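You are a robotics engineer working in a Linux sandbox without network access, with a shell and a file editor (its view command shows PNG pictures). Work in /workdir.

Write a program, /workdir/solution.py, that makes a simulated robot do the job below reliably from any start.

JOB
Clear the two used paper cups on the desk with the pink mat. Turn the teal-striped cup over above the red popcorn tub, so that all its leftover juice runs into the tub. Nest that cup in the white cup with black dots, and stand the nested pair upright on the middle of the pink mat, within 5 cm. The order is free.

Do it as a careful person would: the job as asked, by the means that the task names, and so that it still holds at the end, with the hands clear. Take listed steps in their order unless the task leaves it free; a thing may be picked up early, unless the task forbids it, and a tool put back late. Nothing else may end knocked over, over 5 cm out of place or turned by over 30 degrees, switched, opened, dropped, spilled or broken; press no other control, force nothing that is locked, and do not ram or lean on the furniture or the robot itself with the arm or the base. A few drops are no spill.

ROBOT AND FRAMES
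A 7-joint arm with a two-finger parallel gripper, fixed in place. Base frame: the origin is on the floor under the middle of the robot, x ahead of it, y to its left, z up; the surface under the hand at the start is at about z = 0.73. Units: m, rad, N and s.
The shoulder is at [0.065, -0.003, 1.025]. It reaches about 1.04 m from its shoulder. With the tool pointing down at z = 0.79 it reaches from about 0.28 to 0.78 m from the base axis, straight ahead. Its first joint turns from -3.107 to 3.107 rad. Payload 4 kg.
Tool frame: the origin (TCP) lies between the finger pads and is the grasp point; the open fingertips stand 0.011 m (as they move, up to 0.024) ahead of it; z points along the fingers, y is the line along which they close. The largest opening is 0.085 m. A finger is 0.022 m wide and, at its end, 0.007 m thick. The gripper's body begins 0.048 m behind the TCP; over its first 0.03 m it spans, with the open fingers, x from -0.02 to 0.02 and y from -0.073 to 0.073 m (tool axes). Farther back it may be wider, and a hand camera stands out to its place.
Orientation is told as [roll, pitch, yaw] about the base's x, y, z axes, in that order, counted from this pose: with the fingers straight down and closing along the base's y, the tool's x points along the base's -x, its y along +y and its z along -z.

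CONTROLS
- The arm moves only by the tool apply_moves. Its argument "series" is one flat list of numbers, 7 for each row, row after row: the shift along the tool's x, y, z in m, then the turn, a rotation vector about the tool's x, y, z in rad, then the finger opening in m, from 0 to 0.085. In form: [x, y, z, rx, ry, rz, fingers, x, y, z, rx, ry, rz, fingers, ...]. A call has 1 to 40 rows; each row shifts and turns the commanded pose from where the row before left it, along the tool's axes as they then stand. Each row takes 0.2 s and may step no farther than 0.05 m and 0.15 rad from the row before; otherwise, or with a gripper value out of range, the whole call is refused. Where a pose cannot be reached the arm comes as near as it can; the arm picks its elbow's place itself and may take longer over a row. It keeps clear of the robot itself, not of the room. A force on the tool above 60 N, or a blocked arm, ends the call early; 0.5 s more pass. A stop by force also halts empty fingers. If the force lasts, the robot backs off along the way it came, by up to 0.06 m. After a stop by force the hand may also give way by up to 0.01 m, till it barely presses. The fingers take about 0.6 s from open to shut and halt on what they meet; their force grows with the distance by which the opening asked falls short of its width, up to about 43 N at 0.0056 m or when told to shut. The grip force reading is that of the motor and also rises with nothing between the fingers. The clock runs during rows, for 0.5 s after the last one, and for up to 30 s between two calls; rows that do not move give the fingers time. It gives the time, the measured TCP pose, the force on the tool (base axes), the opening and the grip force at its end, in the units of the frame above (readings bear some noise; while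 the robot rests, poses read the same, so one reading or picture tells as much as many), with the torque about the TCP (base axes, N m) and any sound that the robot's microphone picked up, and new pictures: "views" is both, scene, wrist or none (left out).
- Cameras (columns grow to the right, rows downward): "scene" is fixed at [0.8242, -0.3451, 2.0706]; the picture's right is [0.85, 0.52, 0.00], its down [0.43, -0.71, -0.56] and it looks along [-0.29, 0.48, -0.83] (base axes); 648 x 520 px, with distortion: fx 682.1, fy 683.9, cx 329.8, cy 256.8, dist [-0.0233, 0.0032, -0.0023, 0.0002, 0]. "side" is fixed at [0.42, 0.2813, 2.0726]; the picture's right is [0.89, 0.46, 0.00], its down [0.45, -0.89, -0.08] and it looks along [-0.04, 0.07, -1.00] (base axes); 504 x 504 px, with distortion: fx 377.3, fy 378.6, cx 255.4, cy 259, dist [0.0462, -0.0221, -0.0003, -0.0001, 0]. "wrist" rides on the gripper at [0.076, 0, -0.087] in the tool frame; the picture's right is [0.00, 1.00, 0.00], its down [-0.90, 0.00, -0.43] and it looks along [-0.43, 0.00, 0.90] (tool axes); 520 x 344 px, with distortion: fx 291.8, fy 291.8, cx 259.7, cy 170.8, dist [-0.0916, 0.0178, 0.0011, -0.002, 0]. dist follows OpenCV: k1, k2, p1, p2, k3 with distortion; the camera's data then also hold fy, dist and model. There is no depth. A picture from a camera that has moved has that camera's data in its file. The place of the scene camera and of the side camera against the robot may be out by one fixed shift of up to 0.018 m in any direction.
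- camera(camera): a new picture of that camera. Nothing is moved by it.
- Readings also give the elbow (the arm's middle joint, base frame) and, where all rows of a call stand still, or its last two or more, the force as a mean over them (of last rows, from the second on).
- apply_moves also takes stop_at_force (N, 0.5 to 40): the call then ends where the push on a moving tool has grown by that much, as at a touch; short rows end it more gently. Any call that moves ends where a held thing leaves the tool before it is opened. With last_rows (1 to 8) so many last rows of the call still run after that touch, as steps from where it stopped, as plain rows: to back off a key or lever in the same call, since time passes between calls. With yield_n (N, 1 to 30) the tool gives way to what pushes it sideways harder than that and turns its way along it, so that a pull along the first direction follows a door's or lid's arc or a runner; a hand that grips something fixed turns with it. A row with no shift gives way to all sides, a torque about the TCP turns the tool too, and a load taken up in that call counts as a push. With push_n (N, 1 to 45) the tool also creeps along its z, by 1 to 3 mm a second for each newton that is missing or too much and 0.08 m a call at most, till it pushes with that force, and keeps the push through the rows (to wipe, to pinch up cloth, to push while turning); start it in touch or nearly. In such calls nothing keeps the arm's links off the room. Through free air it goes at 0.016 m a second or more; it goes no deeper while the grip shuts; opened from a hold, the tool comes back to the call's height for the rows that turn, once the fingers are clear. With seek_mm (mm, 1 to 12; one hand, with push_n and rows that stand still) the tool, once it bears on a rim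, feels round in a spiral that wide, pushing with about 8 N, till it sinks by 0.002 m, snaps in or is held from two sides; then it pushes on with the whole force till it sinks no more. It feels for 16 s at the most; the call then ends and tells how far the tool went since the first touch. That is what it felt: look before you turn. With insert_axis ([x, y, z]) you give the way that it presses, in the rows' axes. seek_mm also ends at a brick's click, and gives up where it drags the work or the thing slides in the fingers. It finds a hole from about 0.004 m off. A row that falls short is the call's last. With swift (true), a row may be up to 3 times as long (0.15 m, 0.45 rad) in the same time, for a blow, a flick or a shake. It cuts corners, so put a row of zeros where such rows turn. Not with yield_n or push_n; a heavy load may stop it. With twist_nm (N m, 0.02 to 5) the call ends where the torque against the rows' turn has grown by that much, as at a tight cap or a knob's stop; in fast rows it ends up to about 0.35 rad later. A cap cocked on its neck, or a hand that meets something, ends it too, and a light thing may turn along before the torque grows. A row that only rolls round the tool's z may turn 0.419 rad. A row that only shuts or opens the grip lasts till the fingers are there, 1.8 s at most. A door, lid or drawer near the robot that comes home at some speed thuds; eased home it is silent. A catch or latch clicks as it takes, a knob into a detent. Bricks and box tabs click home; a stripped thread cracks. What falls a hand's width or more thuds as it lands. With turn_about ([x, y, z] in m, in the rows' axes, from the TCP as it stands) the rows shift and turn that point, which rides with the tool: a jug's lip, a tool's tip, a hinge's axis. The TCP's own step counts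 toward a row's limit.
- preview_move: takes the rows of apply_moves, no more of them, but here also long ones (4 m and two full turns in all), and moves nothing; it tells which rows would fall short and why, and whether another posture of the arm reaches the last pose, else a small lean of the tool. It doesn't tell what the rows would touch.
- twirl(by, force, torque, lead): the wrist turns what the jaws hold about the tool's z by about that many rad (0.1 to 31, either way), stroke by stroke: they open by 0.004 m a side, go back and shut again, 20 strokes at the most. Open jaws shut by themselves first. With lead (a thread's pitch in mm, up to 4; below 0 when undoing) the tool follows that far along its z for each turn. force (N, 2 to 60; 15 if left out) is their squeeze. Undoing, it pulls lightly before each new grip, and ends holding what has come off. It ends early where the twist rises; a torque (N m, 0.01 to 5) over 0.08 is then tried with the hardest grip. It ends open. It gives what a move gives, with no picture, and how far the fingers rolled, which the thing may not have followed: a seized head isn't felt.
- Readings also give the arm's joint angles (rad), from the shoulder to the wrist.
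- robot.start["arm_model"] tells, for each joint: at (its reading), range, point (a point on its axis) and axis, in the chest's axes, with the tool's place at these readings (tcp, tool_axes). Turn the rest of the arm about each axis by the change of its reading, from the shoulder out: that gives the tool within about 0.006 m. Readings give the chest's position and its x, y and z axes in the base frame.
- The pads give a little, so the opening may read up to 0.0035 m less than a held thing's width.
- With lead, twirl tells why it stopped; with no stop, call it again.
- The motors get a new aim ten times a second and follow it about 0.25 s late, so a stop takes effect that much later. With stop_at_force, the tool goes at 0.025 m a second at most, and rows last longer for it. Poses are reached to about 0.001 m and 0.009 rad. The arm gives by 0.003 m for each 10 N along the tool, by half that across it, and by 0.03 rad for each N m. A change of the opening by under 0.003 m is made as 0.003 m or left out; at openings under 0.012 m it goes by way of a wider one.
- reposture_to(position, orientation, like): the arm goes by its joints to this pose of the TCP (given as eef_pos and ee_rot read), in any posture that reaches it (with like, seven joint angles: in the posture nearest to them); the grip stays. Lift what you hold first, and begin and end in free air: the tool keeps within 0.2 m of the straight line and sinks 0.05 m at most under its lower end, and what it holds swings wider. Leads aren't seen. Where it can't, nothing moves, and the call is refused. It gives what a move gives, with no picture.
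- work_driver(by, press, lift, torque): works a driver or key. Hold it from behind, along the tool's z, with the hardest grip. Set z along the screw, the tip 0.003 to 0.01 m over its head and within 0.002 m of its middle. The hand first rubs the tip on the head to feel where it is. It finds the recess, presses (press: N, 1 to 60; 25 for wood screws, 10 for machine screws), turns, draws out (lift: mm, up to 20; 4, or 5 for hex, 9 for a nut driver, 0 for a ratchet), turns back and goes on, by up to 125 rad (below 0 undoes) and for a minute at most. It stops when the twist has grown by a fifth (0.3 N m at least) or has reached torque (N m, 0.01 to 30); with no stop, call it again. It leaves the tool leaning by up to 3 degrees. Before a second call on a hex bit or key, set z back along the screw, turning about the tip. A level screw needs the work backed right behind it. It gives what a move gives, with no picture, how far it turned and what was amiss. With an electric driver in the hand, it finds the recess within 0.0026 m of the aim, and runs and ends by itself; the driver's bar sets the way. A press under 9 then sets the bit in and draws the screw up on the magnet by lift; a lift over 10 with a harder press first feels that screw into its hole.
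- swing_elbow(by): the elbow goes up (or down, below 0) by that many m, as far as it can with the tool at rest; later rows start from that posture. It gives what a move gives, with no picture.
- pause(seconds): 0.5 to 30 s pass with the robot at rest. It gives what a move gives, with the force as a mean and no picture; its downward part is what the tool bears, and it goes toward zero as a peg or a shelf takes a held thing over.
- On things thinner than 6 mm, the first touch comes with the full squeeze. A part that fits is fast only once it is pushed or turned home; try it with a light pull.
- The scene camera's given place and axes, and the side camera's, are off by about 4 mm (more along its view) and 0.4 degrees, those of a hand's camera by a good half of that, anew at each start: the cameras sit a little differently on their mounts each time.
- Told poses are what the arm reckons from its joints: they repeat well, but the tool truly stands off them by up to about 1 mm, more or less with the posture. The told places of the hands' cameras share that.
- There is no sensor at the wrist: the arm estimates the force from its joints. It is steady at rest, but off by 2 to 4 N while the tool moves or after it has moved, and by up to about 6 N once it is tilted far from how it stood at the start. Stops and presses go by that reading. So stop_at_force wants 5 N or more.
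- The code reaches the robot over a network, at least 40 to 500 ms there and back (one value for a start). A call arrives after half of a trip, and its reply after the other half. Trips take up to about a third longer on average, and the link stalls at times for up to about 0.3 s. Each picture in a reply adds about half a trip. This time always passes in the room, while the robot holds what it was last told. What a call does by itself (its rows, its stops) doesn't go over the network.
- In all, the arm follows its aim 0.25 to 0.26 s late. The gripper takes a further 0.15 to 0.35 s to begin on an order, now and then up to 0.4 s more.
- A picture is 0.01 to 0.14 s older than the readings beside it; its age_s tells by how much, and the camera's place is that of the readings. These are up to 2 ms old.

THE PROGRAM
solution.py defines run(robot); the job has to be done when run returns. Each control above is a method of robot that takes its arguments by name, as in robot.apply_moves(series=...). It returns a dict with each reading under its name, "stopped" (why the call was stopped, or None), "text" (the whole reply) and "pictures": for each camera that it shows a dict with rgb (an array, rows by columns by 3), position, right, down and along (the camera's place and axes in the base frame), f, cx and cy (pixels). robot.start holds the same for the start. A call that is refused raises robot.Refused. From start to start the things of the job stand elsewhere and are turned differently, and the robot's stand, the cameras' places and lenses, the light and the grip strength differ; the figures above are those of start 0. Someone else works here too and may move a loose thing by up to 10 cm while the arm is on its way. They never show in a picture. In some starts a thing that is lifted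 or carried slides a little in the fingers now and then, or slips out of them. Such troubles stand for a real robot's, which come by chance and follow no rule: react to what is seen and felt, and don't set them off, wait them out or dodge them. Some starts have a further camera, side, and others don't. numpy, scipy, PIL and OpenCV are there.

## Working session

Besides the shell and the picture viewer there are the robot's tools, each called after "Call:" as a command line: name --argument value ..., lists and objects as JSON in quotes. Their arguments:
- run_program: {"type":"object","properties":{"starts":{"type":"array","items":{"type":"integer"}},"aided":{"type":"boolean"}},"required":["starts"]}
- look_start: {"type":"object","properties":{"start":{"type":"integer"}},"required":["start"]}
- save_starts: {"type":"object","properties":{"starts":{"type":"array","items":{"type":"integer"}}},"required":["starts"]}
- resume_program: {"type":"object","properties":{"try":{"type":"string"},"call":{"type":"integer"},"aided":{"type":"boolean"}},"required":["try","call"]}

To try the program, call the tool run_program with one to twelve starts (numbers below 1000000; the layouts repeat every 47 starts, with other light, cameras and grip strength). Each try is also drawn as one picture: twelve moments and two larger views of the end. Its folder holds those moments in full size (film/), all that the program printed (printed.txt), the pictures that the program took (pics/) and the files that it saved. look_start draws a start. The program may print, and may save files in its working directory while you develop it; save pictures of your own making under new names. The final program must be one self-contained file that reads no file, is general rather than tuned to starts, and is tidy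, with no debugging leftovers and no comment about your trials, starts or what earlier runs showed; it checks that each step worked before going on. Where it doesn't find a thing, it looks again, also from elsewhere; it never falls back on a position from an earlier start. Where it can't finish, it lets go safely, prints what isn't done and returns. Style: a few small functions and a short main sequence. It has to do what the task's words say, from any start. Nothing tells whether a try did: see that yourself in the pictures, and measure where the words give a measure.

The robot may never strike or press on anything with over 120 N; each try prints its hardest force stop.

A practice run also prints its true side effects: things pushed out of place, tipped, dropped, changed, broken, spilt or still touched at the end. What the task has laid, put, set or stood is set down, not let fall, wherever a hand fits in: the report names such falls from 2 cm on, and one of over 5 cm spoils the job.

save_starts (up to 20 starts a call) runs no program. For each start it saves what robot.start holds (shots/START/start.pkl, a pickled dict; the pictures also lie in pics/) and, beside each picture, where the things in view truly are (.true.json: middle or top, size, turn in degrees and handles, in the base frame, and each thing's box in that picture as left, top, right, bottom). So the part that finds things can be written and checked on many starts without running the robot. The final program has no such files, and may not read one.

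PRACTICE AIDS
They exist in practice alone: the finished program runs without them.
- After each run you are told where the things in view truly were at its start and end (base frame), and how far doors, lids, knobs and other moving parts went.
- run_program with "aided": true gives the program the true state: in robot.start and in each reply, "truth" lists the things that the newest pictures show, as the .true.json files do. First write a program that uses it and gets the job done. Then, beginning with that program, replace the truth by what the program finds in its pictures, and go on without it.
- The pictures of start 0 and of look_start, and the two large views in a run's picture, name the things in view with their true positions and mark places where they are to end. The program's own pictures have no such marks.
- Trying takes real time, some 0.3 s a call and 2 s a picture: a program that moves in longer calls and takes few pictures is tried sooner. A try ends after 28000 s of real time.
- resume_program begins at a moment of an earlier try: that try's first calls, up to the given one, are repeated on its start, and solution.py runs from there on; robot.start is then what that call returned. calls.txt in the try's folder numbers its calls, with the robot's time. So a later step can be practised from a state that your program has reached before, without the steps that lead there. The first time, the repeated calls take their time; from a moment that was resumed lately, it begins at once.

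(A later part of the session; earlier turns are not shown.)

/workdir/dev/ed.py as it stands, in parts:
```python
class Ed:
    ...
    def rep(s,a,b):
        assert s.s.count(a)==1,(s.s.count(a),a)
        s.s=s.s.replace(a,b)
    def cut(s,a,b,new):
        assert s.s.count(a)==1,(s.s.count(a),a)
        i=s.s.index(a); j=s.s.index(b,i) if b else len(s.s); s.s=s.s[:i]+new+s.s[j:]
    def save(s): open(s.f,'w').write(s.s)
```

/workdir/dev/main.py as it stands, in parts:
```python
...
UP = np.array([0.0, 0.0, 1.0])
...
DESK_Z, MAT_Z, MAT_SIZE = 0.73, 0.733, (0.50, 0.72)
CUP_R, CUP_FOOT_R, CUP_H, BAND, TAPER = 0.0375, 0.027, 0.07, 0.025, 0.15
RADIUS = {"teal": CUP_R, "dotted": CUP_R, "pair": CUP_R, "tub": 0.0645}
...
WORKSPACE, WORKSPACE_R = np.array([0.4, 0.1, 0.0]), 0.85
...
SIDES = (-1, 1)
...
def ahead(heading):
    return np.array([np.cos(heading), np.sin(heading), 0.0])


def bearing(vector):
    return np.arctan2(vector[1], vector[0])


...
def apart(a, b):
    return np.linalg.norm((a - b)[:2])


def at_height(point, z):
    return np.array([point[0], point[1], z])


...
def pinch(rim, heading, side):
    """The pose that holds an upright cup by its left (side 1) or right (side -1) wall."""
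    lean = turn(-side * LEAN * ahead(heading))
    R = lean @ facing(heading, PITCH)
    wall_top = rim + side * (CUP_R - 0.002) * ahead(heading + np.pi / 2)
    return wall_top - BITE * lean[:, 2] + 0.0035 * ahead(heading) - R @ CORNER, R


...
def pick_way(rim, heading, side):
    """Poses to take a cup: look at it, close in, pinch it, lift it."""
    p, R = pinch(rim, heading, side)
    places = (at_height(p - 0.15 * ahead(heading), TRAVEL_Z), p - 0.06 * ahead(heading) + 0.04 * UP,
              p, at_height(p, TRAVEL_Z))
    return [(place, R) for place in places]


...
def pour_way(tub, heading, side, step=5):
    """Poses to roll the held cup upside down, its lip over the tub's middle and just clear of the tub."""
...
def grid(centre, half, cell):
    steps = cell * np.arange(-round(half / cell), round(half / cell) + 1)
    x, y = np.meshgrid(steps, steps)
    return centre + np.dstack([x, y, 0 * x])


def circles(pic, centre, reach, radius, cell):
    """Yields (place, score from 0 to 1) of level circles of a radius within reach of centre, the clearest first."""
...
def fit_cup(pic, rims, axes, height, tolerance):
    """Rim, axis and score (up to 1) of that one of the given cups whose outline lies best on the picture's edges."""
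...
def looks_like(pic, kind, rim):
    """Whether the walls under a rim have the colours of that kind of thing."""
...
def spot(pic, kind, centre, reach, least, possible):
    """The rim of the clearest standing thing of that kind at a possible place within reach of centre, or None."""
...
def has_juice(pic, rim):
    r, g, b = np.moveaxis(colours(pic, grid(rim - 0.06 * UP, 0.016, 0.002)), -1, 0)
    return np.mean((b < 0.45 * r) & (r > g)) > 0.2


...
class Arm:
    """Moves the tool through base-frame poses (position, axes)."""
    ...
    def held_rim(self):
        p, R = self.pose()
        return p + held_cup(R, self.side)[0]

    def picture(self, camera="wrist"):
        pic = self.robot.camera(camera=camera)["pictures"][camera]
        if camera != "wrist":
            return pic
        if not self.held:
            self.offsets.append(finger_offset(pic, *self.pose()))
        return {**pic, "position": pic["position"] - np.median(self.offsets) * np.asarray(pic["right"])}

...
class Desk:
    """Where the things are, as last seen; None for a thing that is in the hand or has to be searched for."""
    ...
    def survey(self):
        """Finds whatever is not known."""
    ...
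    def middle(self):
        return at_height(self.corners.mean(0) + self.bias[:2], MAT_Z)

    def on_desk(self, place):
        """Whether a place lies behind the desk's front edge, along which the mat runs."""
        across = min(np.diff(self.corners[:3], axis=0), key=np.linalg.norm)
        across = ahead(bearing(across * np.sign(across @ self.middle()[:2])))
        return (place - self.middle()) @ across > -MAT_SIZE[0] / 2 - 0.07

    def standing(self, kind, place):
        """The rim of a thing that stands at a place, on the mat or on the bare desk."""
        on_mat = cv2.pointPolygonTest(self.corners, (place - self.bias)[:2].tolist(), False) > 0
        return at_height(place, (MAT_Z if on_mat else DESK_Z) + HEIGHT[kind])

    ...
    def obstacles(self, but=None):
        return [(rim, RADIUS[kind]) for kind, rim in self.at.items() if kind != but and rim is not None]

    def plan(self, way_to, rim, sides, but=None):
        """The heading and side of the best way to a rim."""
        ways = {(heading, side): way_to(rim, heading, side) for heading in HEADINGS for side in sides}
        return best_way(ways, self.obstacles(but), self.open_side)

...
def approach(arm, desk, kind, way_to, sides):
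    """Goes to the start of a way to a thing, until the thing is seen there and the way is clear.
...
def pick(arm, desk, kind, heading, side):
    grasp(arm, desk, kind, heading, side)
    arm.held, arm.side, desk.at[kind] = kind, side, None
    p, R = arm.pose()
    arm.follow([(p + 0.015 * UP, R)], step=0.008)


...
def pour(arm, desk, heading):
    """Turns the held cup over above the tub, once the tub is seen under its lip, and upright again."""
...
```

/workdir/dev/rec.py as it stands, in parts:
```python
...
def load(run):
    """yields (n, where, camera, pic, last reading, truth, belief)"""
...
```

```bash
cd /workdir/dev; cat ed.py; echo ------; cat wrap.py; echo ------; cat rec.py; echo ------; cat pp.py; echo -----; cat t13.py; echo -----; cat t16.py; echo ----; cat ev.py
```

```text
class Ed:
    def __init__(s,f='/workdir/dev/main.py'): s.f=f; s.s=open(f).read()
    def rep(s,a,b):
        assert s.s.count(a)==1,(s.s.count(a),a)
        s.s=s.s.replace(a,b)
    def cut(s,a,b,new):
        assert s.s.count(a)==1,(s.s.count(a),a)
        i=s.s.index(a); j=s.s.index(b,i) if b else len(s.s); s.s=s.s[:i]+new+s.s[j:]
    def save(s): open(s.f,'w').write(s.s)
------


# ================= development logging only
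import pickle as _pk, sys as _sys
_run = run
class _Log:
    def __init__(s, robot):
        s._r = robot; s.start = robot.start; s.Refused = robot.Refused; s.rec = []; s.n = 0; s.f = open('trace.txt', 'w'); s.last = None; s.T = None; s.off = None
    def __getattr__(s, name):
        def call(**k):
            r = getattr(s._r, name)(**k); s.n += 1
            fr = _sys._getframe(1); st = []
            while fr and fr.f_code.co_name not in ('run', 'attempt'): st.append(fr.f_code.co_name); fr = fr.f_back
            line = '%d %s %s' % (s.n, '/'.join(st[::-1]), k.get('camera', len(k.get('series', [])) // 7))
            if 'eef_pos' in r:
                s.last = r
                line += ' t%.1f %s w%.1f f%.1f Fz%.0f' % (r['time_s'], np.round(r['eef_pos'], 3).tolist(), 1000 * r['width'], r['finger_force'], r['ft_force'][2])
            snap = False
            if 'truth' in r:
                T = ' '.join('%s%s/%d' % (t['name'][:1], t['centre'], t['tilt']) for t in r['truth'] if t['name'] in ('treat cup', 'popcorn tub'))
                cups = [t for t in r['truth'] if t['name'] == 'treat cup']
                if _D and _D[0].arm.held and cups and s.last:
                    p = np.array(s.last['eef_pos']); R = Rotation.from_euler('xyz', s.last['ee_rot']).as_matrix() @ TOOL_DOWN
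                    t = min(cups, key=lambda t: np.linalg.norm(t['centre'] - p))
                    o, up = held_cup(R, _D[0].arm.side); off = 1000 * pinch(p, 0., _D[0].arm.side)[1] @ R.T @ (t['centre'] - p - o + .035 * up)
                    line += ' H%s/%d' % (np.round(off).astype(int).tolist(), t['tilt'])
                    snap = name != 'camera' and (s.off is None or np.linalg.norm(off - s.off) > 3)
                    if snap: s.off = off
                else:
                    s.off = None
                    if T != s.T: line += ' T:' + T
                    s.T = T
            if r.get('stopped'): line += ' STOP ' + r['stopped'][:60]
            line += ''.join(' ##' + x for x in r['text'].split('\n') if 'sound' in x or 'heard' in x or 'short' in x)
            if 'eef_pos' in r: line += ' |q%s el%s' % (np.round(r['joint angles'], 1).tolist(), np.round(r['elbow'], 2).tolist())
            s.f.write(line + '\n'); s.f.flush()
            s.rec.append((s.n, name, '/'.join(st[::-1]), {a: b for a, b in r.items() if a != 'pictures'}, dict(_D[0].at) if _D else {}, list(r.get('pictures', {}))))
            if snap: s.camera(camera='wrist')
            return r
        return call
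_D = []
_init = Desk.__init__
def _i(s, arm): _init(s, arm); _D.append(s)
Desk.__init__ = _i
def run(robot):
    r = _Log(robot)
    try: _run(r)
    finally: _pk.dump(r.rec, open('rec.pkl', 'wb'))
------
import sys,pickle,json,glob,os
sys.path.insert(0,'/workdir/dev')
from main import *
def load(run):
    """yields (n, where, camera, pic, last reading, truth, belief)"""
    rec=pickle.load(open(run+'/rec.pkl','rb'))
    files=sorted(f for f in glob.glob(run+'/pics/*.json') if 'true' not in f and not os.path.basename(f).startswith('000'))
    last=None;i=0
    for n,name,where,r,at,cams in rec:
        if 'eef_pos' in r: last=r
        for c in cams:
            while not files[i].endswith('_'+c+'.json'): i+=1
            f=files[i];i+=1
            pic={k:(np.array(v) if isinstance(v,list) else v) for k,v in json.load(open(f)).items()}
            pic['rgb']=cv2.imread(f[:-5]+'.png')[:,:,::-1].copy(); pic['file']=f[:-5]+'.png'
            yield n,where,c,pic,last,r.get('truth'),at
def pose(l): return np.array(l['eef_pos']),Rotation.from_euler('xyz',l['ee_rot']).as_matrix()@TOOL_DOWN
------
from rec import *
import sys,os
fs=[]
for a in sys.argv[3:]:
    run,ns=a.split(':'); ns=[int(x) for x in ns.split(',')]
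    fs+=[pic['file'] for n,w,c,pic,l,T,at in load('/workdir/runs/'+run) if n in ns]
os.system('python3 /workdir/dev/pm.py %s %s '%tuple(sys.argv[1:3])+' '.join(fs))
-----
import sys,pickle,json,time
sys.path.insert(0,'/workdir/dev')
from main import *
class R_: pass
def ex(way):
    q=np.array([joints(p,R) for p,R in way]); return np.maximum(JOINT_LOW-q,q-JOINT_HIGH).max()
def jump(way):
    q=np.array([joints(p,R) for p,R in way]); return abs(np.diff(q[:,4])).max(), abs(q[:,5]).min()
tiles=[]
for s in range(20):
    d=pickle.load(open(f'/workdir/shots/{s}/start.pkl','rb'))
    r=R_(); r.start=d; r.camera=lambda camera:{'pictures':d['pictures']}
    arm=Arm(r); desk=Desk(arm); desk.survey()
    C=np.array([.45,.15,.733]); im=np.nan_to_num(colours(d['pictures']['scene'],grid(C,.76,.004))).clip(0,255).astype(np.uint8)[:,:,::-1].copy()
    px=lambda p: tuple(int(x) for x in (p-C)[:2]/.004+190)
    def draw(way,side,col):
        for p,R in way:
            cv2.circle(im,px(p+held_cup(R,side)[0]),2 if p[2]<CARRY_Z+.005 else 3,col if p[2]<CARRY_Z+.005 else (0,0,0),-1)
        for p,R in (way[0],way[-1]): cv2.line(im,px(p),px(p-HAND*R[:,2]),col,1)
    for rim,rad in desk.obstacles(): cv2.circle(im,px(rim),int(rad/.004),(0,255,0),1)
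    cv2.circle(im,px(SHOULDER),5,(0,255,255),-1)
    h,sd=desk.plan(pick_way,desk.at['dotted'],SIDES,'dotted'); a=pinch(desk.at['dotted'],h,sd); desk.at['dotted']=None
    rim=desk.standing('dotted',desk.middle()); b=set_down_way(rim,*desk.plan(set_down_way,rim,[sd]))[0]
    w=carry_way(a,b,sd,desk.obstacles()); o='%2d dot ex%.2f'%(s,ex(w))
    desk.at['dotted']=rim
    h,sd=desk.plan(partial(pour_way,step=34),desk.at['tub'],[-1],'tub'); pw=pour_way(desk.at['tub'],h,sd); a=pw[0]
    wt=lambda *g: pick_way(*g)+[a]
    k=desk.plan(wt,desk.at['teal'],[sd],'teal'); tw=wt(desk.at['teal'],*k); g=gaps(tw,desk.obstacles('teal')).min(); desk.at['teal']=None
    w=carry_way(tw[2],a,sd,desk.obstacles()); draw(w,sd,(255,0,0))
    o+=' pour h%4d%+d ex%.2f | teal h%4d ex%.2f gap%3d carry n%d ex%.2f jump%.1f j6min%.1f'%(np.degrees(h),sd,ex(pw),np.degrees(k[0]),ex(tw),1000*g,len(w),ex(w),*jump(in_steps(tw[:3]+w+pw,.02,.1)))+' j5 %.1f j7 %.1f..%.1f'%(max(abs(joints(*x)[4]) for x in pw),joints(*pw[0])[6],joints(*pw[-1])[6])
    nw=nest_way(rim,*desk.plan(nest_way,rim,[sd],'dotted')); w=carry_way(a,nw[0],sd,desk.obstacles()); draw(w,sd,(0,0,255))
    print(o,'| nest ex%.2f %.2f'%(ex(w),ex(nw))); tiles.append(im[::-1])
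cv2.imwrite('/workdir/dev/m.png',np.vstack([np.hstack(tiles[i*5:i*5+5]) for i in range(4)]))
-----
from rec import *
import sys,itertools,pickle,time
from multiprocessing import Pool
def one(run):
    out=[]; seen=set()
    for n,w,c,pic,l,T,at in load(run):
        if not T: continue
        ly=[t for t in T if t['name']=='treat cup' and 70<t['tilt']<95]
        if not ly or l is None: continue
        m=np.array(ly[0]['centre']); key=(c,tuple(np.round(pic['position'],2)),tuple(np.round(m,2)))
        if key in seen or len(seen)>16: continue
        seen.add(key)
        uv=pixels(pic,m[None])[0]; vis=20<uv.real<pic['rgb'].shape[1]-20 and 20<uv.imag<pic['rgb'].shape[0]-20
        F=[]
        for i,(mid,s) in enumerate(itertools.islice(circles(pic,at_height(m,.764),.45,.036,.003),8)):
            r,a,o=fit_lying(pic,mid); F.append((o,i,s,apart(r-.035*a,m),r,a))
        F.sort(key=lambda f:-f[0])
        print(run[8:],n,c,'vis%d'%vis,'yaw',ly[0]['yaw'],' | '.join('o%.2f #%d s%.2f d%3.0f h%4.0f'%(o,i,s,1000*d,np.degrees(bearing(a))) for o,i,s,d,r,a in F[:3]),flush=True)
        if vis:
            im=cv2.resize(pic['rgb'][:,:,::-1],None,fx=2,fy=2); o,i,s,d,r,a=F[0]
            for z in pixels(pic,outlines(pic['position'],r[None],a[None],CUP_H)).ravel():
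                if np.isfinite(z): cv2.circle(im,(int(2*z.real+.5),int(2*z.imag+.5)),1,(0,0,255),-1)
            im=cv2.getRectSubPix(im,(260,260),(2*uv.real,2*uv.imag)); cv2.putText(im,'%s %d %.2f'%(run[-3:],n,o),(3,16),0,.6,(0,255,255),2); out.append(im)
    return out
if __name__=='__main__':
    with Pool(2) as p: R=sum(p.map(one,sys.argv[1:]),[])[:42]
    R+=[R[0]*0]*(-len(R)%7)
    cv2.imwrite('m.png',np.vstack([np.hstack(R[i:i+7]) for i in range(0,len(R),7)]))
----
import pickle,sys,numpy as np,re
for run in sys.argv[1:]:
    L=open(run+'/trace.txt').read().split('\n'); prev=None; t0=None; out=[]; last=None
    for l in L:
        m=re.search(r' t([\d.]+) (\[.*?\]) w([\d.]+) f([\d.]+).* H(\[.*?\])/(\d+)',l)
        if m:
            H=np.array(eval(m[5])); t=float(m[1])
            if prev is None: t0=t; out.append('\n   grip t%.0f H%s f%s:'%(t,m[5],m[4]))
            elif np.abs(H-prev).max()>=4 or 'STOP' in l or '##' in l:
                w=l.split(' ')[1].split('/'); out.append('#%s[+%.0f..%.0fs %s z%.2f H%s/%s w%s f%s%s]'%(l.split(' ')[0],last-t0,t-t0,'/'.join(w[-3:]),eval(m[2])[2],m[5].replace(' ',''),m[6],m[3],m[4],' STOP'*('STOP' in l)))
            prev=H; last=t
        elif ' H[' not in l and prev is not None:
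            out.append('end +%.0f'%(last-t0)); prev=None
    print(run,' '.join(out))
```

```bash
cd /workdir; sed -n 296,346p dev/main.py; python3 - <<'E'
import json
d=json.load(open('/workdir/shots/0/pics/000_scene.true.json'))
print(json.dumps(d)[:3000])
E
```

```text
def tub_in_place(pic, rim):
    """Whether the red that shows past the held cup reaches out to the tub's rim and no farther."""
    points = grid(rim, 0.16, 0.004)
    red = is_red(*np.moveaxis(cv2.GaussianBlur(colours(pic, points), (0, 0), 1) + 8, -1, 0))
    beyond = np.linalg.norm(points - rim, axis=2)[red] - RADIUS["tub"]
    print('tub', np.sum(abs(beyond + 0.01) < 0.01), np.sum(beyond > 0.015), len(beyond))
    return np.sum(abs(beyond + 0.01) < 0.01) > 20 + np.sum(beyond > 0.015)


def looks_like(pic, kind, rim):
    """Whether the walls under a rim have the colours of that kind of thing."""
    if kind == "tub":
        red = is_red(*wall(pic, rim, RADIUS[kind] - 0.005, (-np.pi, np.pi), (0, 0.008)))
        return red.size > 100 and red.mean() > 0.25
    inside = wall(pic, rim, CUP_R, (np.pi - 0.8, np.pi + 0.8), (0.005, 0.018))
    band = wall(pic, rim, CUP_R, (-0.8, 0.8), (0.005, BAND - 0.005))
    body = wall(pic, rim - (HEIGHT[kind] - CUP_H) * UP, CUP_R, (-0.8, 0.8), (0.015, 0.06))
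    slant = apart(pic["position"], rim) / (pic["position"] - rim)[2]
    if slant < 0.26 or min(inside.shape[1], band.shape[1], body.shape[1]) < 200:
        return False
    paper = np.median(inside, axis=1)
    if paper.min() < 0.7 * paper.max() or paper.max() < 70:
        return False
    teal_band, teal_body = (np.mean(g / r > 1.1 * max(paper[1] / paper[0], 1)) for r, g, _ in (band, body))
    shade = body.sum(0)
    dotted = teal_body < 0.02 and (slant < 0.45 or np.percentile(shade, 3) < 0.85 * np.median(shade))
    return {"teal": teal_body > 0.1, "dotted": dotted, "pair": dotted and teal_band > 0.1}[kind]


def spot(pic, kind, centre, reach, least, possible):
    """The rim of the clearest standing thing of that kind at a possible place within reach of centre, or None."""
    for rim, score in circles(pic, centre, reach, RADIUS[kind], 0.003):
        if score < least - 0.12:
            return None
        if kind != "tub" and possible(rim):
            rims = grid(rim, 0.02, 0.002).reshape(-1, 3)
            rim, _, outline = fit_cup(pic, rims, UP + 0 * rims, HEIGHT[kind], 0.002)
            score = (score + outline) / 2
        if score > least and possible(rim) and looks_like(pic, kind, rim):
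            return next(circles(pic, rim, 0.005, RADIUS[kind], 0.0007), (rim,))[0]


def lying_axis(heading):
    """The axis, from foot to mouth, of a cup that lies on its side."""
    return np.cos(TAPER) * ahead(heading) + np.sin(TAPER) * UP


def fit_lying(pic, middle):
    """Rim, axis and score of the lying cup that best fits the picture, its middle near the given one."""
    heading = 0.0
{"time_s": 0.0, "things": [{"name": "treat cup", "centre": [0.553, 0.295, 0.765], "size": [0.076, 0.074, 0.07], "yaw": 139.0, "tilt": 0, "foot_top_z": [0.73, 0.8], "box": [364, 305, 400, 348]}, {"name": "popcorn tub", "centre": [0.544, 0.071, 0.785], "size": [0.13, 0.127, 0.11], "yaw": 32.0, "tilt": 0, "foot_top_z": [0.73, 0.84], "box": [287, 366, 355, 442]}, {"name": "treat cup", "centre": [0.693, 0.51, 0.765], "size": [0.076, 0.074, 0.07], "yaw": 59.0, "tilt": 0, "foot_top_z": [0.73, 0.8], "box": [468, 261, 504, 303]}, {"name": "pink desk mat", "centre": [0.216, 0.654, 0.731], "size": [0.5, 0.72, 0.003], "yaw": 47.0, "tilt": 0, "foot_top_z": [0.73, 0.733], "box": [213, 59, 478, 308]}]}
```

View /workdir/start0/pics/000_scene.png

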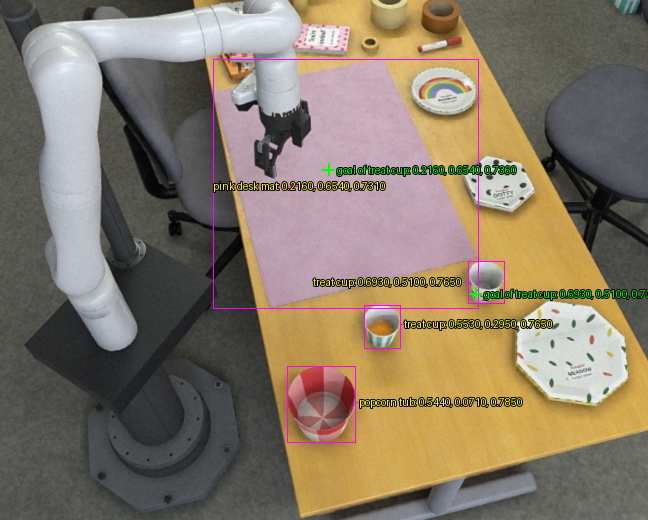

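```bash
cd /workdir/dev; python3 - <<'E'
from ed import Ed
e=Ed()
e.rep('''            if fixed and camera in self.arm.robot.start["pictures"]:
                yield self.arm.picture(camera)
''','''            if fixed and camera in self.arm.robot.start["pictures"]:
                pic = self.arm.picture(camera)
                yield {**pic, "position": pic["position"] + self.bias}
''')
e.rep('''rim = spot(pic, sought, centre, WORKSPACE_R, 0.5 if fixed else 0.7, self.on_desk)''',
'''rim = spot(pic, sought, centre, WORKSPACE_R, 0.53 if fixed else 0.7, partial(self.vacant, sought))''')
e.cut('''    def on_desk(self, place):''','''    def standing(''','''    def vacant(self, kind, place):
        """Whether a thing can be at a place: behind the desk's edge, along which the mat runs, and in nothing else."""
        across = min(np.diff(self.corners[:3], axis=0), key=np.linalg.norm)
        across = ahead(bearing(across * np.sign(across @ self.middle()[:2])))
        others = self.obstacles(kind, "dotted") if kind == "pair" else self.obstacles(kind)
        if self.arm.held:
            others.append((self.arm.held_rim(), CUP_R / 2))
        return ((place - self.middle()) @ across > -MAT_SIZE[0] / 2 - 0.07
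                and all(apart(place, rim) > radius for rim, radius in others))

''')
e.rep('''            near, far = spot(wrist, kind, rim, 0.13, 0.55), spot(scene, kind, rim, 0.13, 0.58)
''','''            near = spot(wrist, kind, rim, 0.13, 0.55, partial(self.vacant, kind))
            far = spot(scene, kind, rim, 0.13, 0.6, partial(self.vacant, kind))
''')
e.rep('''    def obstacles(self, but=None):
        return [(rim, RADIUS[kind]) for kind, rim in self.at.items() if kind != but and rim is not None]
''','''    def obstacles(self, *but):
        return [(rim, RADIUS[kind]) for kind, rim in self.at.items() if kind not in but and rim is not None]
''')
e.save()
E
cat > t17.py <<'E'
import sys,pickle,json,time
sys.path.insert(0,'/workdir/dev')
from main import *
import main
class R_: pass
for s in range(20):
    d=pickle.load(open(f'/workdir/shots/{s}/start.pkl','rb'))
    T=json.load(open(f'/workdir/shots/{s}/pics/000_scene.true.json'))['things']
    r=R_(); r.start=d; n=[0]
    def cam(camera): n[0]+=1; return {'pictures':d['pictures']}
    r.camera=cam
    arm=Arm(r); desk=Desk(arm); t=time.process_time()
    try: desk.survey()
    except Exception as ex: print(s,'FAIL',repr(ex),desk.at); continue
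    print(s,'pics',n[0],'%.1fs'%(time.process_time()-t),' '.join('%s %.0f'%(k,1000*min(apart(v,np.array(x['centre'])) for x in T)) for k,v in desk.at.items()),'teal-dotted %.2f'%apart(desk.at['teal'],desk.at['dotted']))
E
time python3 t17.py
```

```text
0 pics 4 3.4s teal 18 dotted 22 tub 13 teal-dotted 0.26
1 pics 4 2.9s teal 7 dotted 16 tub 12 teal-dotted 0.46
2 pics 4 3.2s teal 19 dotted 21 tub 26 teal-dotted 0.29
3 pics 4 3.8s teal 13 dotted 8 tub 13 teal-dotted 0.25
4 pics 4 3.0s teal 23 dotted 22 tub 12 teal-dotted 0.28
5 pics 4 2.9s teal 10 dotted 10 tub 13 teal-dotted 0.16
6 pics 4 2.9s teal 18 dotted 19 tub 23 teal-dotted 0.24
7 pics 4 2.6s teal 15 dotted 10 tub 18 teal-dotted 0.27
8 pics 4 2.8s teal 18 dotted 22 tub 17 teal-dotted 0.35
9 pics 4 3.7s teal 19 dotted 19 tub 21 teal-dotted 0.26
10 pics 4 2.6s teal 6 dotted 7 tub 5 teal-dotted 0.27
11 pics 4 3.0s teal 12 dotted 10 tub 12 teal-dotted 0.16
12 pics 4 3.2s teal 7 dotted 2 tub 4 teal-dotted 0.32
13 pics 4 2.9s teal 21 dotted 22 tub 25 teal-dotted 0.20
14 pics 4 2.8s teal 11 dotted 7 tub 14 teal-dotted 0.52
15 pics 4 2.8s teal 11 dotted 6 tub 9 teal-dotted 0.51
16 pics 4 2.9s teal 14 dotted 9 tub 12 teal-dotted 0.20
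17 pics 4 3.2s teal 20 dotted 22 tub 23 teal-dotted 0.32
18 pics 4 2.6s teal 16 dotted 12 tub 20 teal-dotted 0.31
19 pics 4 2.4s teal 24 dotted 27 tub 33 teal-dotted 0.27
real	1m2.911s
user	0m54.438s
sys	0m7.222s
```

```bash
cd /workdir/dev; cat > t18.py <<'E'
import sys,pickle,json,time,itertools
sys.path.insert(0,'/workdir/dev')
from main import *
from multiprocessing import Pool
def one(s):
    d=pickle.load(open(f'/workdir/shots/{s}/start.pkl','rb'))
    T=json.load(open(f'/workdir/shots/{s}/pics/000_scene.true.json'))['things']
    cups=[np.array(t['centre']) for t in T if t['name']=='treat cup']
    out=[]
    for cam in ('scene','side'):
        if cam not in d['pictures']: continue
        pic=d['pictures'][cam]; o='%2d %-5s'%(s,cam)
        for rim,score in circles(pic,at_height(WORKSPACE,.8),WORKSPACE_R,CUP_R,.003):
            if score<.38: break
            rims=grid(rim,.02,.002).reshape(-1,3); r,_,ol=fit_cup(pic,rims,UP+0*rims,CUP_H,.002)
            dist=min(apart(r,c) for c in cups); k=''.join(k[0] for k in ('teal','dotted') if looks_like(pic,k,r))
            if dist<.04 or (k and score+ol>.8): o+=' | %s c%.2f o%.2f =%.2f %s'%('TRUE' if dist<.04 else 'false(%.2f,%.2f)'%tuple(r[:2]),score,ol,(score+ol)/2,k or '-')
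        out.append(o)
    return '\n'.join(out)
if __name__=='__main__':
    with Pool(2) as p: print('\n'.join(p.map(one,range(20))))
E
OMP_NUM_THREADS=1 OPENBLAS_NUM_THREADS=1 timeout 550 python3 t18.py
```

```text
 0 scene | TRUE c0.91 o0.88 =0.90 d | TRUE c0.89 o0.85 =0.87 t | false(0.09,-0.01) c0.53 o0.38 =0.46 d | false(-0.09,0.72) c0.48 o0.45 =0.46 d
 0 side  | TRUE c0.88 o0.86 =0.87 d | TRUE c0.86 o0.82 =0.84 - | false(0.08,0.01) c0.57 o0.56 =0.57 d
 1 scene | TRUE c0.88 o0.86 =0.87 t | TRUE c0.87 o0.78 =0.82 d | false(0.40,0.96) c0.53 o0.30 =0.41 d
 1 side  | TRUE c0.87 o0.77 =0.82 d | TRUE c0.83 o0.75 =0.79 t
 2 scene | TRUE c0.87 o0.79 =0.83 d | TRUE c0.73 o0.75 =0.74 t
 2 side  | TRUE c0.90 o0.83 =0.86 - | TRUE c0.86 o0.87 =0.86 - | false(0.08,0.01) c0.46 o0.51 =0.49 d | false(0.46,-0.07) c0.40 o0.43 =0.41 d
 3 scene | TRUE c0.92 o0.91 =0.91 d | TRUE c0.82 o0.86 =0.84 t | false(0.88,0.42) c0.58 o0.34 =0.46 d | TRUE c0.47 o0.49 =0.48 - | false(-0.43,0.23) c0.45 o0.41 =0.43 d
 3 side  | TRUE c0.91 o0.91 =0.91 - | TRUE c0.87 o0.75 =0.81 - | false(0.07,-0.01) c0.67 o0.65 =0.66 d | false(0.44,0.92) c0.54 o0.43 =0.48 d | false(-0.20,-0.23) c0.44 o0.49 =0.46 d
 4 scene | TRUE c0.89 o0.86 =0.88 d | TRUE c0.84 o0.85 =0.85 t | false(0.08,-0.00) c0.60 o0.40 =0.50 d | TRUE c0.50 o0.54 =0.52 -
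 4 side  | TRUE c0.87 o0.88 =0.87 - | TRUE c0.84 o0.83 =0.83 - | false(-0.01,0.41) c0.41 o0.49 =0.45 d | false(0.83,0.49) c0.38 o0.43 =0.41 d
 5 scene | TRUE c0.90 o0.88 =0.89 t | TRUE c0.86 o0.88 =0.87 d | false(-0.05,-0.15) c0.47 o0.38 =0.43 d | TRUE c0.44 o0.44 =0.44 d
 5 side  | TRUE c0.84 o0.87 =0.85 d | TRUE c0.80 o0.75 =0.77 - | false(0.60,0.39) c0.52 o0.61 =0.56 d | false(0.44,0.41) c0.44 o0.46 =0.45 d
 6 scene | TRUE c0.83 o0.80 =0.81 t | TRUE c0.79 o0.69 =0.74 d | false(0.05,0.05) c0.53 o0.44 =0.48 d
 6 side  | TRUE c0.90 o0.86 =0.88 - | TRUE c0.88 o0.82 =0.85 d
 7 scene | TRUE c0.92 o0.93 =0.93 d | TRUE c0.80 o0.89 =0.85 t | false(0.14,-0.25) c0.56 o0.26 =0.41 d | TRUE c0.49 o0.41 =0.45 -
 7 side  | TRUE c0.93 o0.82 =0.87 - | TRUE c0.92 o0.92 =0.92 - | false(0.08,0.00) c0.52 o0.46 =0.49 d | false(0.18,0.29) c0.44 o0.45 =0.45 d | false(0.03,0.37) c0.40 o0.44 =0.42 d
 8 scene | TRUE c0.89 o0.68 =0.79 d | TRUE c0.88 o0.89 =0.89 t | false(0.09,-0.02) c0.54 o0.36 =0.45 d | false(0.70,0.16) c0.51 o0.57 =0.54 d | TRUE c0.43 o0.57 =0.50 - | false(-0.20,0.15) c0.40 o0.43 =0.42 d
 8 side  | TRUE c0.86 o0.87 =0.86 d | TRUE c0.82 o0.76 =0.79 t | false(0.07,0.01) c0.48 o0.49 =0.48 d | TRUE c0.48 o0.52 =0.50 d | TRUE c0.46 o0.52 =0.49 - | false(0.58,-0.19) c0.45 o0.36 =0.40 d | false(0.84,-0.53) c0.43 o0.37 =0.40 d | false(0.85,0.46) c0.39 o0.42 =0.40 d
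 9 scene | TRUE c0.84 o0.78 =0.81 d | TRUE c0.83 o0.80 =0.82 t | TRUE c0.40 o0.40 =0.40 -
 9 side  | TRUE c0.89 o0.82 =0.86 - | TRUE c0.85 o0.88 =0.86 d | false(0.08,0.02) c0.53 o0.52 =0.52 d | false(0.83,0.50) c0.39 o0.41 =0.40 d | false(0.27,-0.00) c0.39 o0.47 =0.43 d
10 scene | TRUE c0.89 o0.88 =0.89 t | TRUE c0.87 o0.86 =0.87 d | false(0.08,-0.02) c0.60 o0.44 =0.52 d
10 side  | TRUE c0.84 o0.86 =0.85 d | TRUE c0.84 o0.79 =0.81 d | false(0.92,-0.41) c0.52 o0.35 =0.44 d
11 scene | TRUE c0.92 o0.92 =0.92 d | TRUE c0.89 o0.86 =0.88 t | false(-0.18,0.41) c0.44 o0.47 =0.46 d
11 side  | TRUE c0.83 o0.83 =0.83 d | TRUE c0.80 o0.73 =0.76 t | false(0.57,0.38) c0.55 o0.55 =0.55 d | false(0.07,-0.42) c0.51 o0.49 =0.50 d | false(0.07,0.25) c0.44 o0.49 =0.46 d
12 scene | TRUE c0.92 o0.91 =0.91 d | TRUE c0.88 o0.83 =0.86 t | false(0.11,0.02) c0.51 o0.32 =0.41 t | false(-0.40,0.27) c0.49 o0.33 =0.41 t | false(0.37,0.93) c0.48 o0.42 =0.45 d
12 side  | TRUE c0.91 o0.89 =0.90 d | TRUE c0.90 o0.76 =0.83 - | false(0.08,0.00) c0.47 o0.50 =0.48 d
13 scene | TRUE c0.70 o0.72 =0.71 t | TRUE c0.67 o0.63 =0.65 d | false(0.10,0.38) c0.43 o0.38 =0.40 d
13 side  | TRUE c0.80 o0.82 =0.81 - | TRUE c0.78 o0.76 =0.77 d | false(0.04,-0.19) c0.52 o0.45 =0.48 d
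14 scene | TRUE c0.89 o0.82 =0.86 d | TRUE c0.81 o0.78 =0.80 t | false(0.17,-0.38) c0.55 o0.30 =0.43 d | false(-0.30,-0.01) c0.50 o0.37 =0.44 d | false(0.18,-0.57) c0.43 o0.38 =0.40 d | false(-0.41,-0.13) c0.40 o0.50 =0.45 d
14 side  | TRUE c0.91 o0.91 =0.91 - | TRUE c0.88 o0.86 =0.87 d | false(-0.35,-0.16) c0.50 o0.46 =0.48 d | false(-0.19,0.06) c0.42 o0.51 =0.47 d
15 scene | TRUE c0.92 o0.92 =0.92 d | TRUE c0.85 o0.87 =0.86 t | false(0.38,0.91) c0.60 o0.43 =0.51 d
15 side  | TRUE c0.90 o0.90 =0.90 - | TRUE c0.88 o0.88 =0.88 d
16 scene | TRUE c0.81 o0.76 =0.79 d | TRUE c0.67 o0.68 =0.67 t | false(0.61,-0.20) c0.50 o0.36 =0.43 d | false(0.64,-0.30) c0.50 o0.31 =0.41 d | false(0.13,-0.17) c0.49 o0.47 =0.48 d | false(0.80,-0.50) c0.42 o0.40 =0.41 d
16 side  | TRUE c0.82 o0.79 =0.80 d | TRUE c0.81 o0.74 =0.78 t | TRUE c0.56 o0.59 =0.57 - | false(0.43,0.28) c0.50 o0.52 =0.51 d
17 scene | TRUE c0.85 o0.76 =0.81 d | TRUE c0.79 o0.80 =0.80 t | false(-0.24,0.23) c0.50 o0.56 =0.53 d
17 side  | TRUE c0.89 o0.86 =0.88 - | TRUE c0.87 o0.87 =0.87 d | false(-0.32,0.11) c0.49 o0.48 =0.48 d | TRUE c0.49 o0.56 =0.52 d
18 scene | TRUE c0.69 o0.76 =0.73 t | TRUE c0.52 o0.60 =0.56 d
18 side  | TRUE c0.86 o0.78 =0.82 t | TRUE c0.82 o0.75 =0.78 d | false(0.08,0.01) c0.54 o0.44 =0.49 d | TRUE c0.49 o0.45 =0.47 -
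19 scene | TRUE c0.79 o0.68 =0.73 d | TRUE c0.79 o0.76 =0.78 t | false(0.87,0.48) c0.50 o0.55 =0.53 t | false(-0.13,-0.34) c0.49 o0.39 =0.44 d | false(0.84,0.17) c0.47 o0.49 =0.48 d | TRUE c0.39 o0.41 =0.40 d
19 side  | TRUE c0.91 o0.82 =0.87 - | TRUE c0.87 o0.88 =0.87 - | false(0.45,0.92) c0.49 o0.41 =0.45 d
```

```bash
cd /workdir/dev; python3 - <<'E'
from ed import Ed
e=Ed()
e.cut('''    side = 1 if bearing(desk.at["tub"]) > bearing(desk.middle()) else -1''','''    if has_juice(''','''    headings = {side: desk.plan(partial(pour_way, step=34), desk.at["tub"], [side], "tub")[0] for side in SIDES}
    onward = {side: pour_way(desk.at["tub"], headings[side], side)[:1] for side in SIDES}
    choice = approach(arm, desk, "teal", lambda rim, heading, side: pick_way(rim, heading, side) + onward[side], SIDES)
    pick(arm, desk, "teal", *choice)
    pour(arm, desk, headings[arm.side])
''')
e.save()
E
python3 - <<'E'
import re
s=open('/workdir/dev/t13.py').read()
s=s.replace("""    h,sd=desk.plan(partial(pour_way,step=34),desk.at['tub'],[-1],'tub'); pw=pour_way(desk.at['tub'],h,sd); a=pw[0]
    wt=lambda *g: pick_way(*g)+[a]
    k=desk.plan(wt,desk.at['teal'],[sd],'teal');""","""    H={x:desk.plan(partial(pour_way,step=34),desk.at['tub'],[x],'tub')[0] for x in SIDES}; PW={x:pour_way(desk.at['tub'],H[x],x) for x in SIDES}
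    wt=lambda r,h,x: pick_way(r,h,x)+PW[x][:1]
    k=desk.plan(wt,desk.at['teal'],SIDES,'teal'); sd=k[1]; h=H[sd]; pw=PW[sd]; a=pw[0];""")
open('/workdir/dev/t13.py','w').write(s)
E
time OMP_NUM_THREADS=1 python3 t13.py
```

```text
 0 dot ex-0.51 pour h  72-1 ex0.03 | teal h 102 ex-0.25 gap 50 carry n14 ex-0.15 jump0.0 j6min1.2 j5 2.2 j7 -1.1..2.7 | nest ex-0.09 -0.09
 1 dot ex-0.39 pour h  54-1 ex-0.12 | teal h  84 ex-0.14 gap 86 carry n15 ex-0.16 jump0.1 j6min0.8 j5 2.3 j7 -1.9..2.5 | nest ex-0.16 -0.19
 2 dot ex-0.34 pour h  59-1 ex-0.16 | teal h  78 ex-0.17 gap 86 carry n14 ex-0.30 jump0.1 j6min1.0 j5 2.2 j7 -1.6..2.5 | nest ex-0.18 -0.18
 3 dot ex-0.38 pour h   0-1 ex-0.00 | teal h  54 ex-0.15 gap 79 carry n19 ex-0.40 jump0.0 j6min1.0 j5 2.1 j7 -1.2..2.8 | nest ex-0.18 -0.25
 4 dot ex-0.36 pour h  54-1 ex0.01 | teal h  90 ex-0.09 gap 86 carry n17 ex-0.08 jump0.1 j6min0.9 j5 2.2 j7 -1.2..2.7 | nest ex-0.17 -0.17
 5 dot ex-0.38 pour h  66-1 ex0.01 | teal h  96 ex-0.29 gap 82 carry n15 ex-0.14 jump0.0 j6min1.2 j5 2.2 j7 -1.1..2.8 | nest ex-0.15 -0.15
 6 dot ex-0.37 pour h -59+1 ex0.01 | teal h -48 ex-0.16 gap 86 carry n11 ex-0.37 jump0.0 j6min1.0 j5 2.2 j7 1.1..-2.8 | nest ex-0.20 -0.20
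 7 dot ex-0.41 pour h  72-1 ex0.02 | teal h 114 ex-0.14 gap 52 carry n15 ex-0.28 jump0.0 j6min1.2 j5 2.2 j7 -1.0..2.8 | nest ex-0.15 -0.15
 8 dot ex-0.27 pour h  59-1 ex-0.09 | teal h  66 ex-0.19 gap 86 carry n12 ex-0.27 jump0.0 j6min1.0 j5 2.1 j7 -1.5..2.6 | nest ex-0.14 -0.14
 9 dot ex-0.27 pour h -48+1 ex-0.00 | teal h -36 ex-0.25 gap 86 carry n10 ex-0.39 jump0.0 j6min1.1 j5 2.1 j7 1.1..-2.8 | nest ex-0.14 -0.14
10 dot ex-0.38 pour h  59-1 ex-0.12 | teal h 102 ex-0.20 gap 76 carry n16 ex-0.44 jump0.1 j6min1.0 j5 2.2 j7 -1.5..2.6 | nest ex-0.03 -0.03
11 dot ex-0.27 pour h -48+1 ex0.01 | teal h -36 ex-0.23 gap 86 carry n10 ex-0.38 jump0.0 j6min1.1 j5 2.1 j7 1.1..-2.8 | nest ex-0.24 -0.24
12 dot ex-0.19 pour h -42+1 ex-0.00 | teal h -36 ex-0.17 gap 86 carry n11 ex-0.37 jump0.0 j6min1.0 j5 2.1 j7 1.2..-2.7 | nest ex-0.14 -0.14
13 dot ex-0.50 pour h  78-1 ex0.03 | teal h 108 ex-0.24 gap 84 carry n14 ex-0.00 jump0.0 j6min1.2 j5 2.2 j7 -1.1..2.7 | nest ex-0.07 -0.07
14 dot ex-0.20 pour h  54-1 ex-0.04 | teal h  90 ex-0.14 gap 71 carry n15 ex-0.33 jump0.0 j6min1.0 j5 2.1 j7 -1.3..2.7 | nest ex-0.20 -0.23
15 dot ex-0.17 pour h  48-1 ex-0.06 | teal h  66 ex-0.20 gap 50 carry n11 ex-0.44 jump0.1 j6min1.0 j5 2.1 j7 -1.4..2.7 | nest ex-0.20 -0.23
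16 dot ex-0.32 pour h  78-1 ex-0.18 | teal h  84 ex-0.19 gap 86 carry n14 ex-0.12 jump0.1 j6min1.0 j5 2.2 j7 -1.7..2.5 | nest ex-0.02 -0.02
17 dot ex-0.38 pour h -29+1 ex-0.05 | teal h -36 ex-0.21 gap 86 carry n10 ex-0.30 jump0.0 j6min1.1 j5 2.1 j7 1.4..-2.7 | nest ex-0.19 -0.19
18 dot ex-0.41 pour h -54+1 ex0.02 | teal h -42 ex-0.14 gap 68 carry n10 ex-0.35 jump0.0 j6min1.0 j5 2.2 j7 1.0..-2.8 | nest ex-0.00 -0.00
19 dot ex-0.00 pour h   0-1 ex-0.03 | teal h  48 ex-0.15 gap 74 carry n17 ex-0.41 jump0.0 j6min1.0 j5 2.1 j7 -1.3..2.7 | nest ex-0.18 -0.20
real	2m12.621s
user	1m20.253s
sys	0m31.766s
```

```bash
cd /workdir/dev; python3 - <<'E'
from ed import Ed
e=Ed()
e.rep('''pinch(rim + (BAND + 0.002) * UP, heading, side)]''','''pinch(rim + BAND * UP, heading, side)]''')
e.save()
E
cd ..; cat dev/main.py dev/wrap.py > solution.py; python3 -c "import solution"
```

```text
(no output)
```

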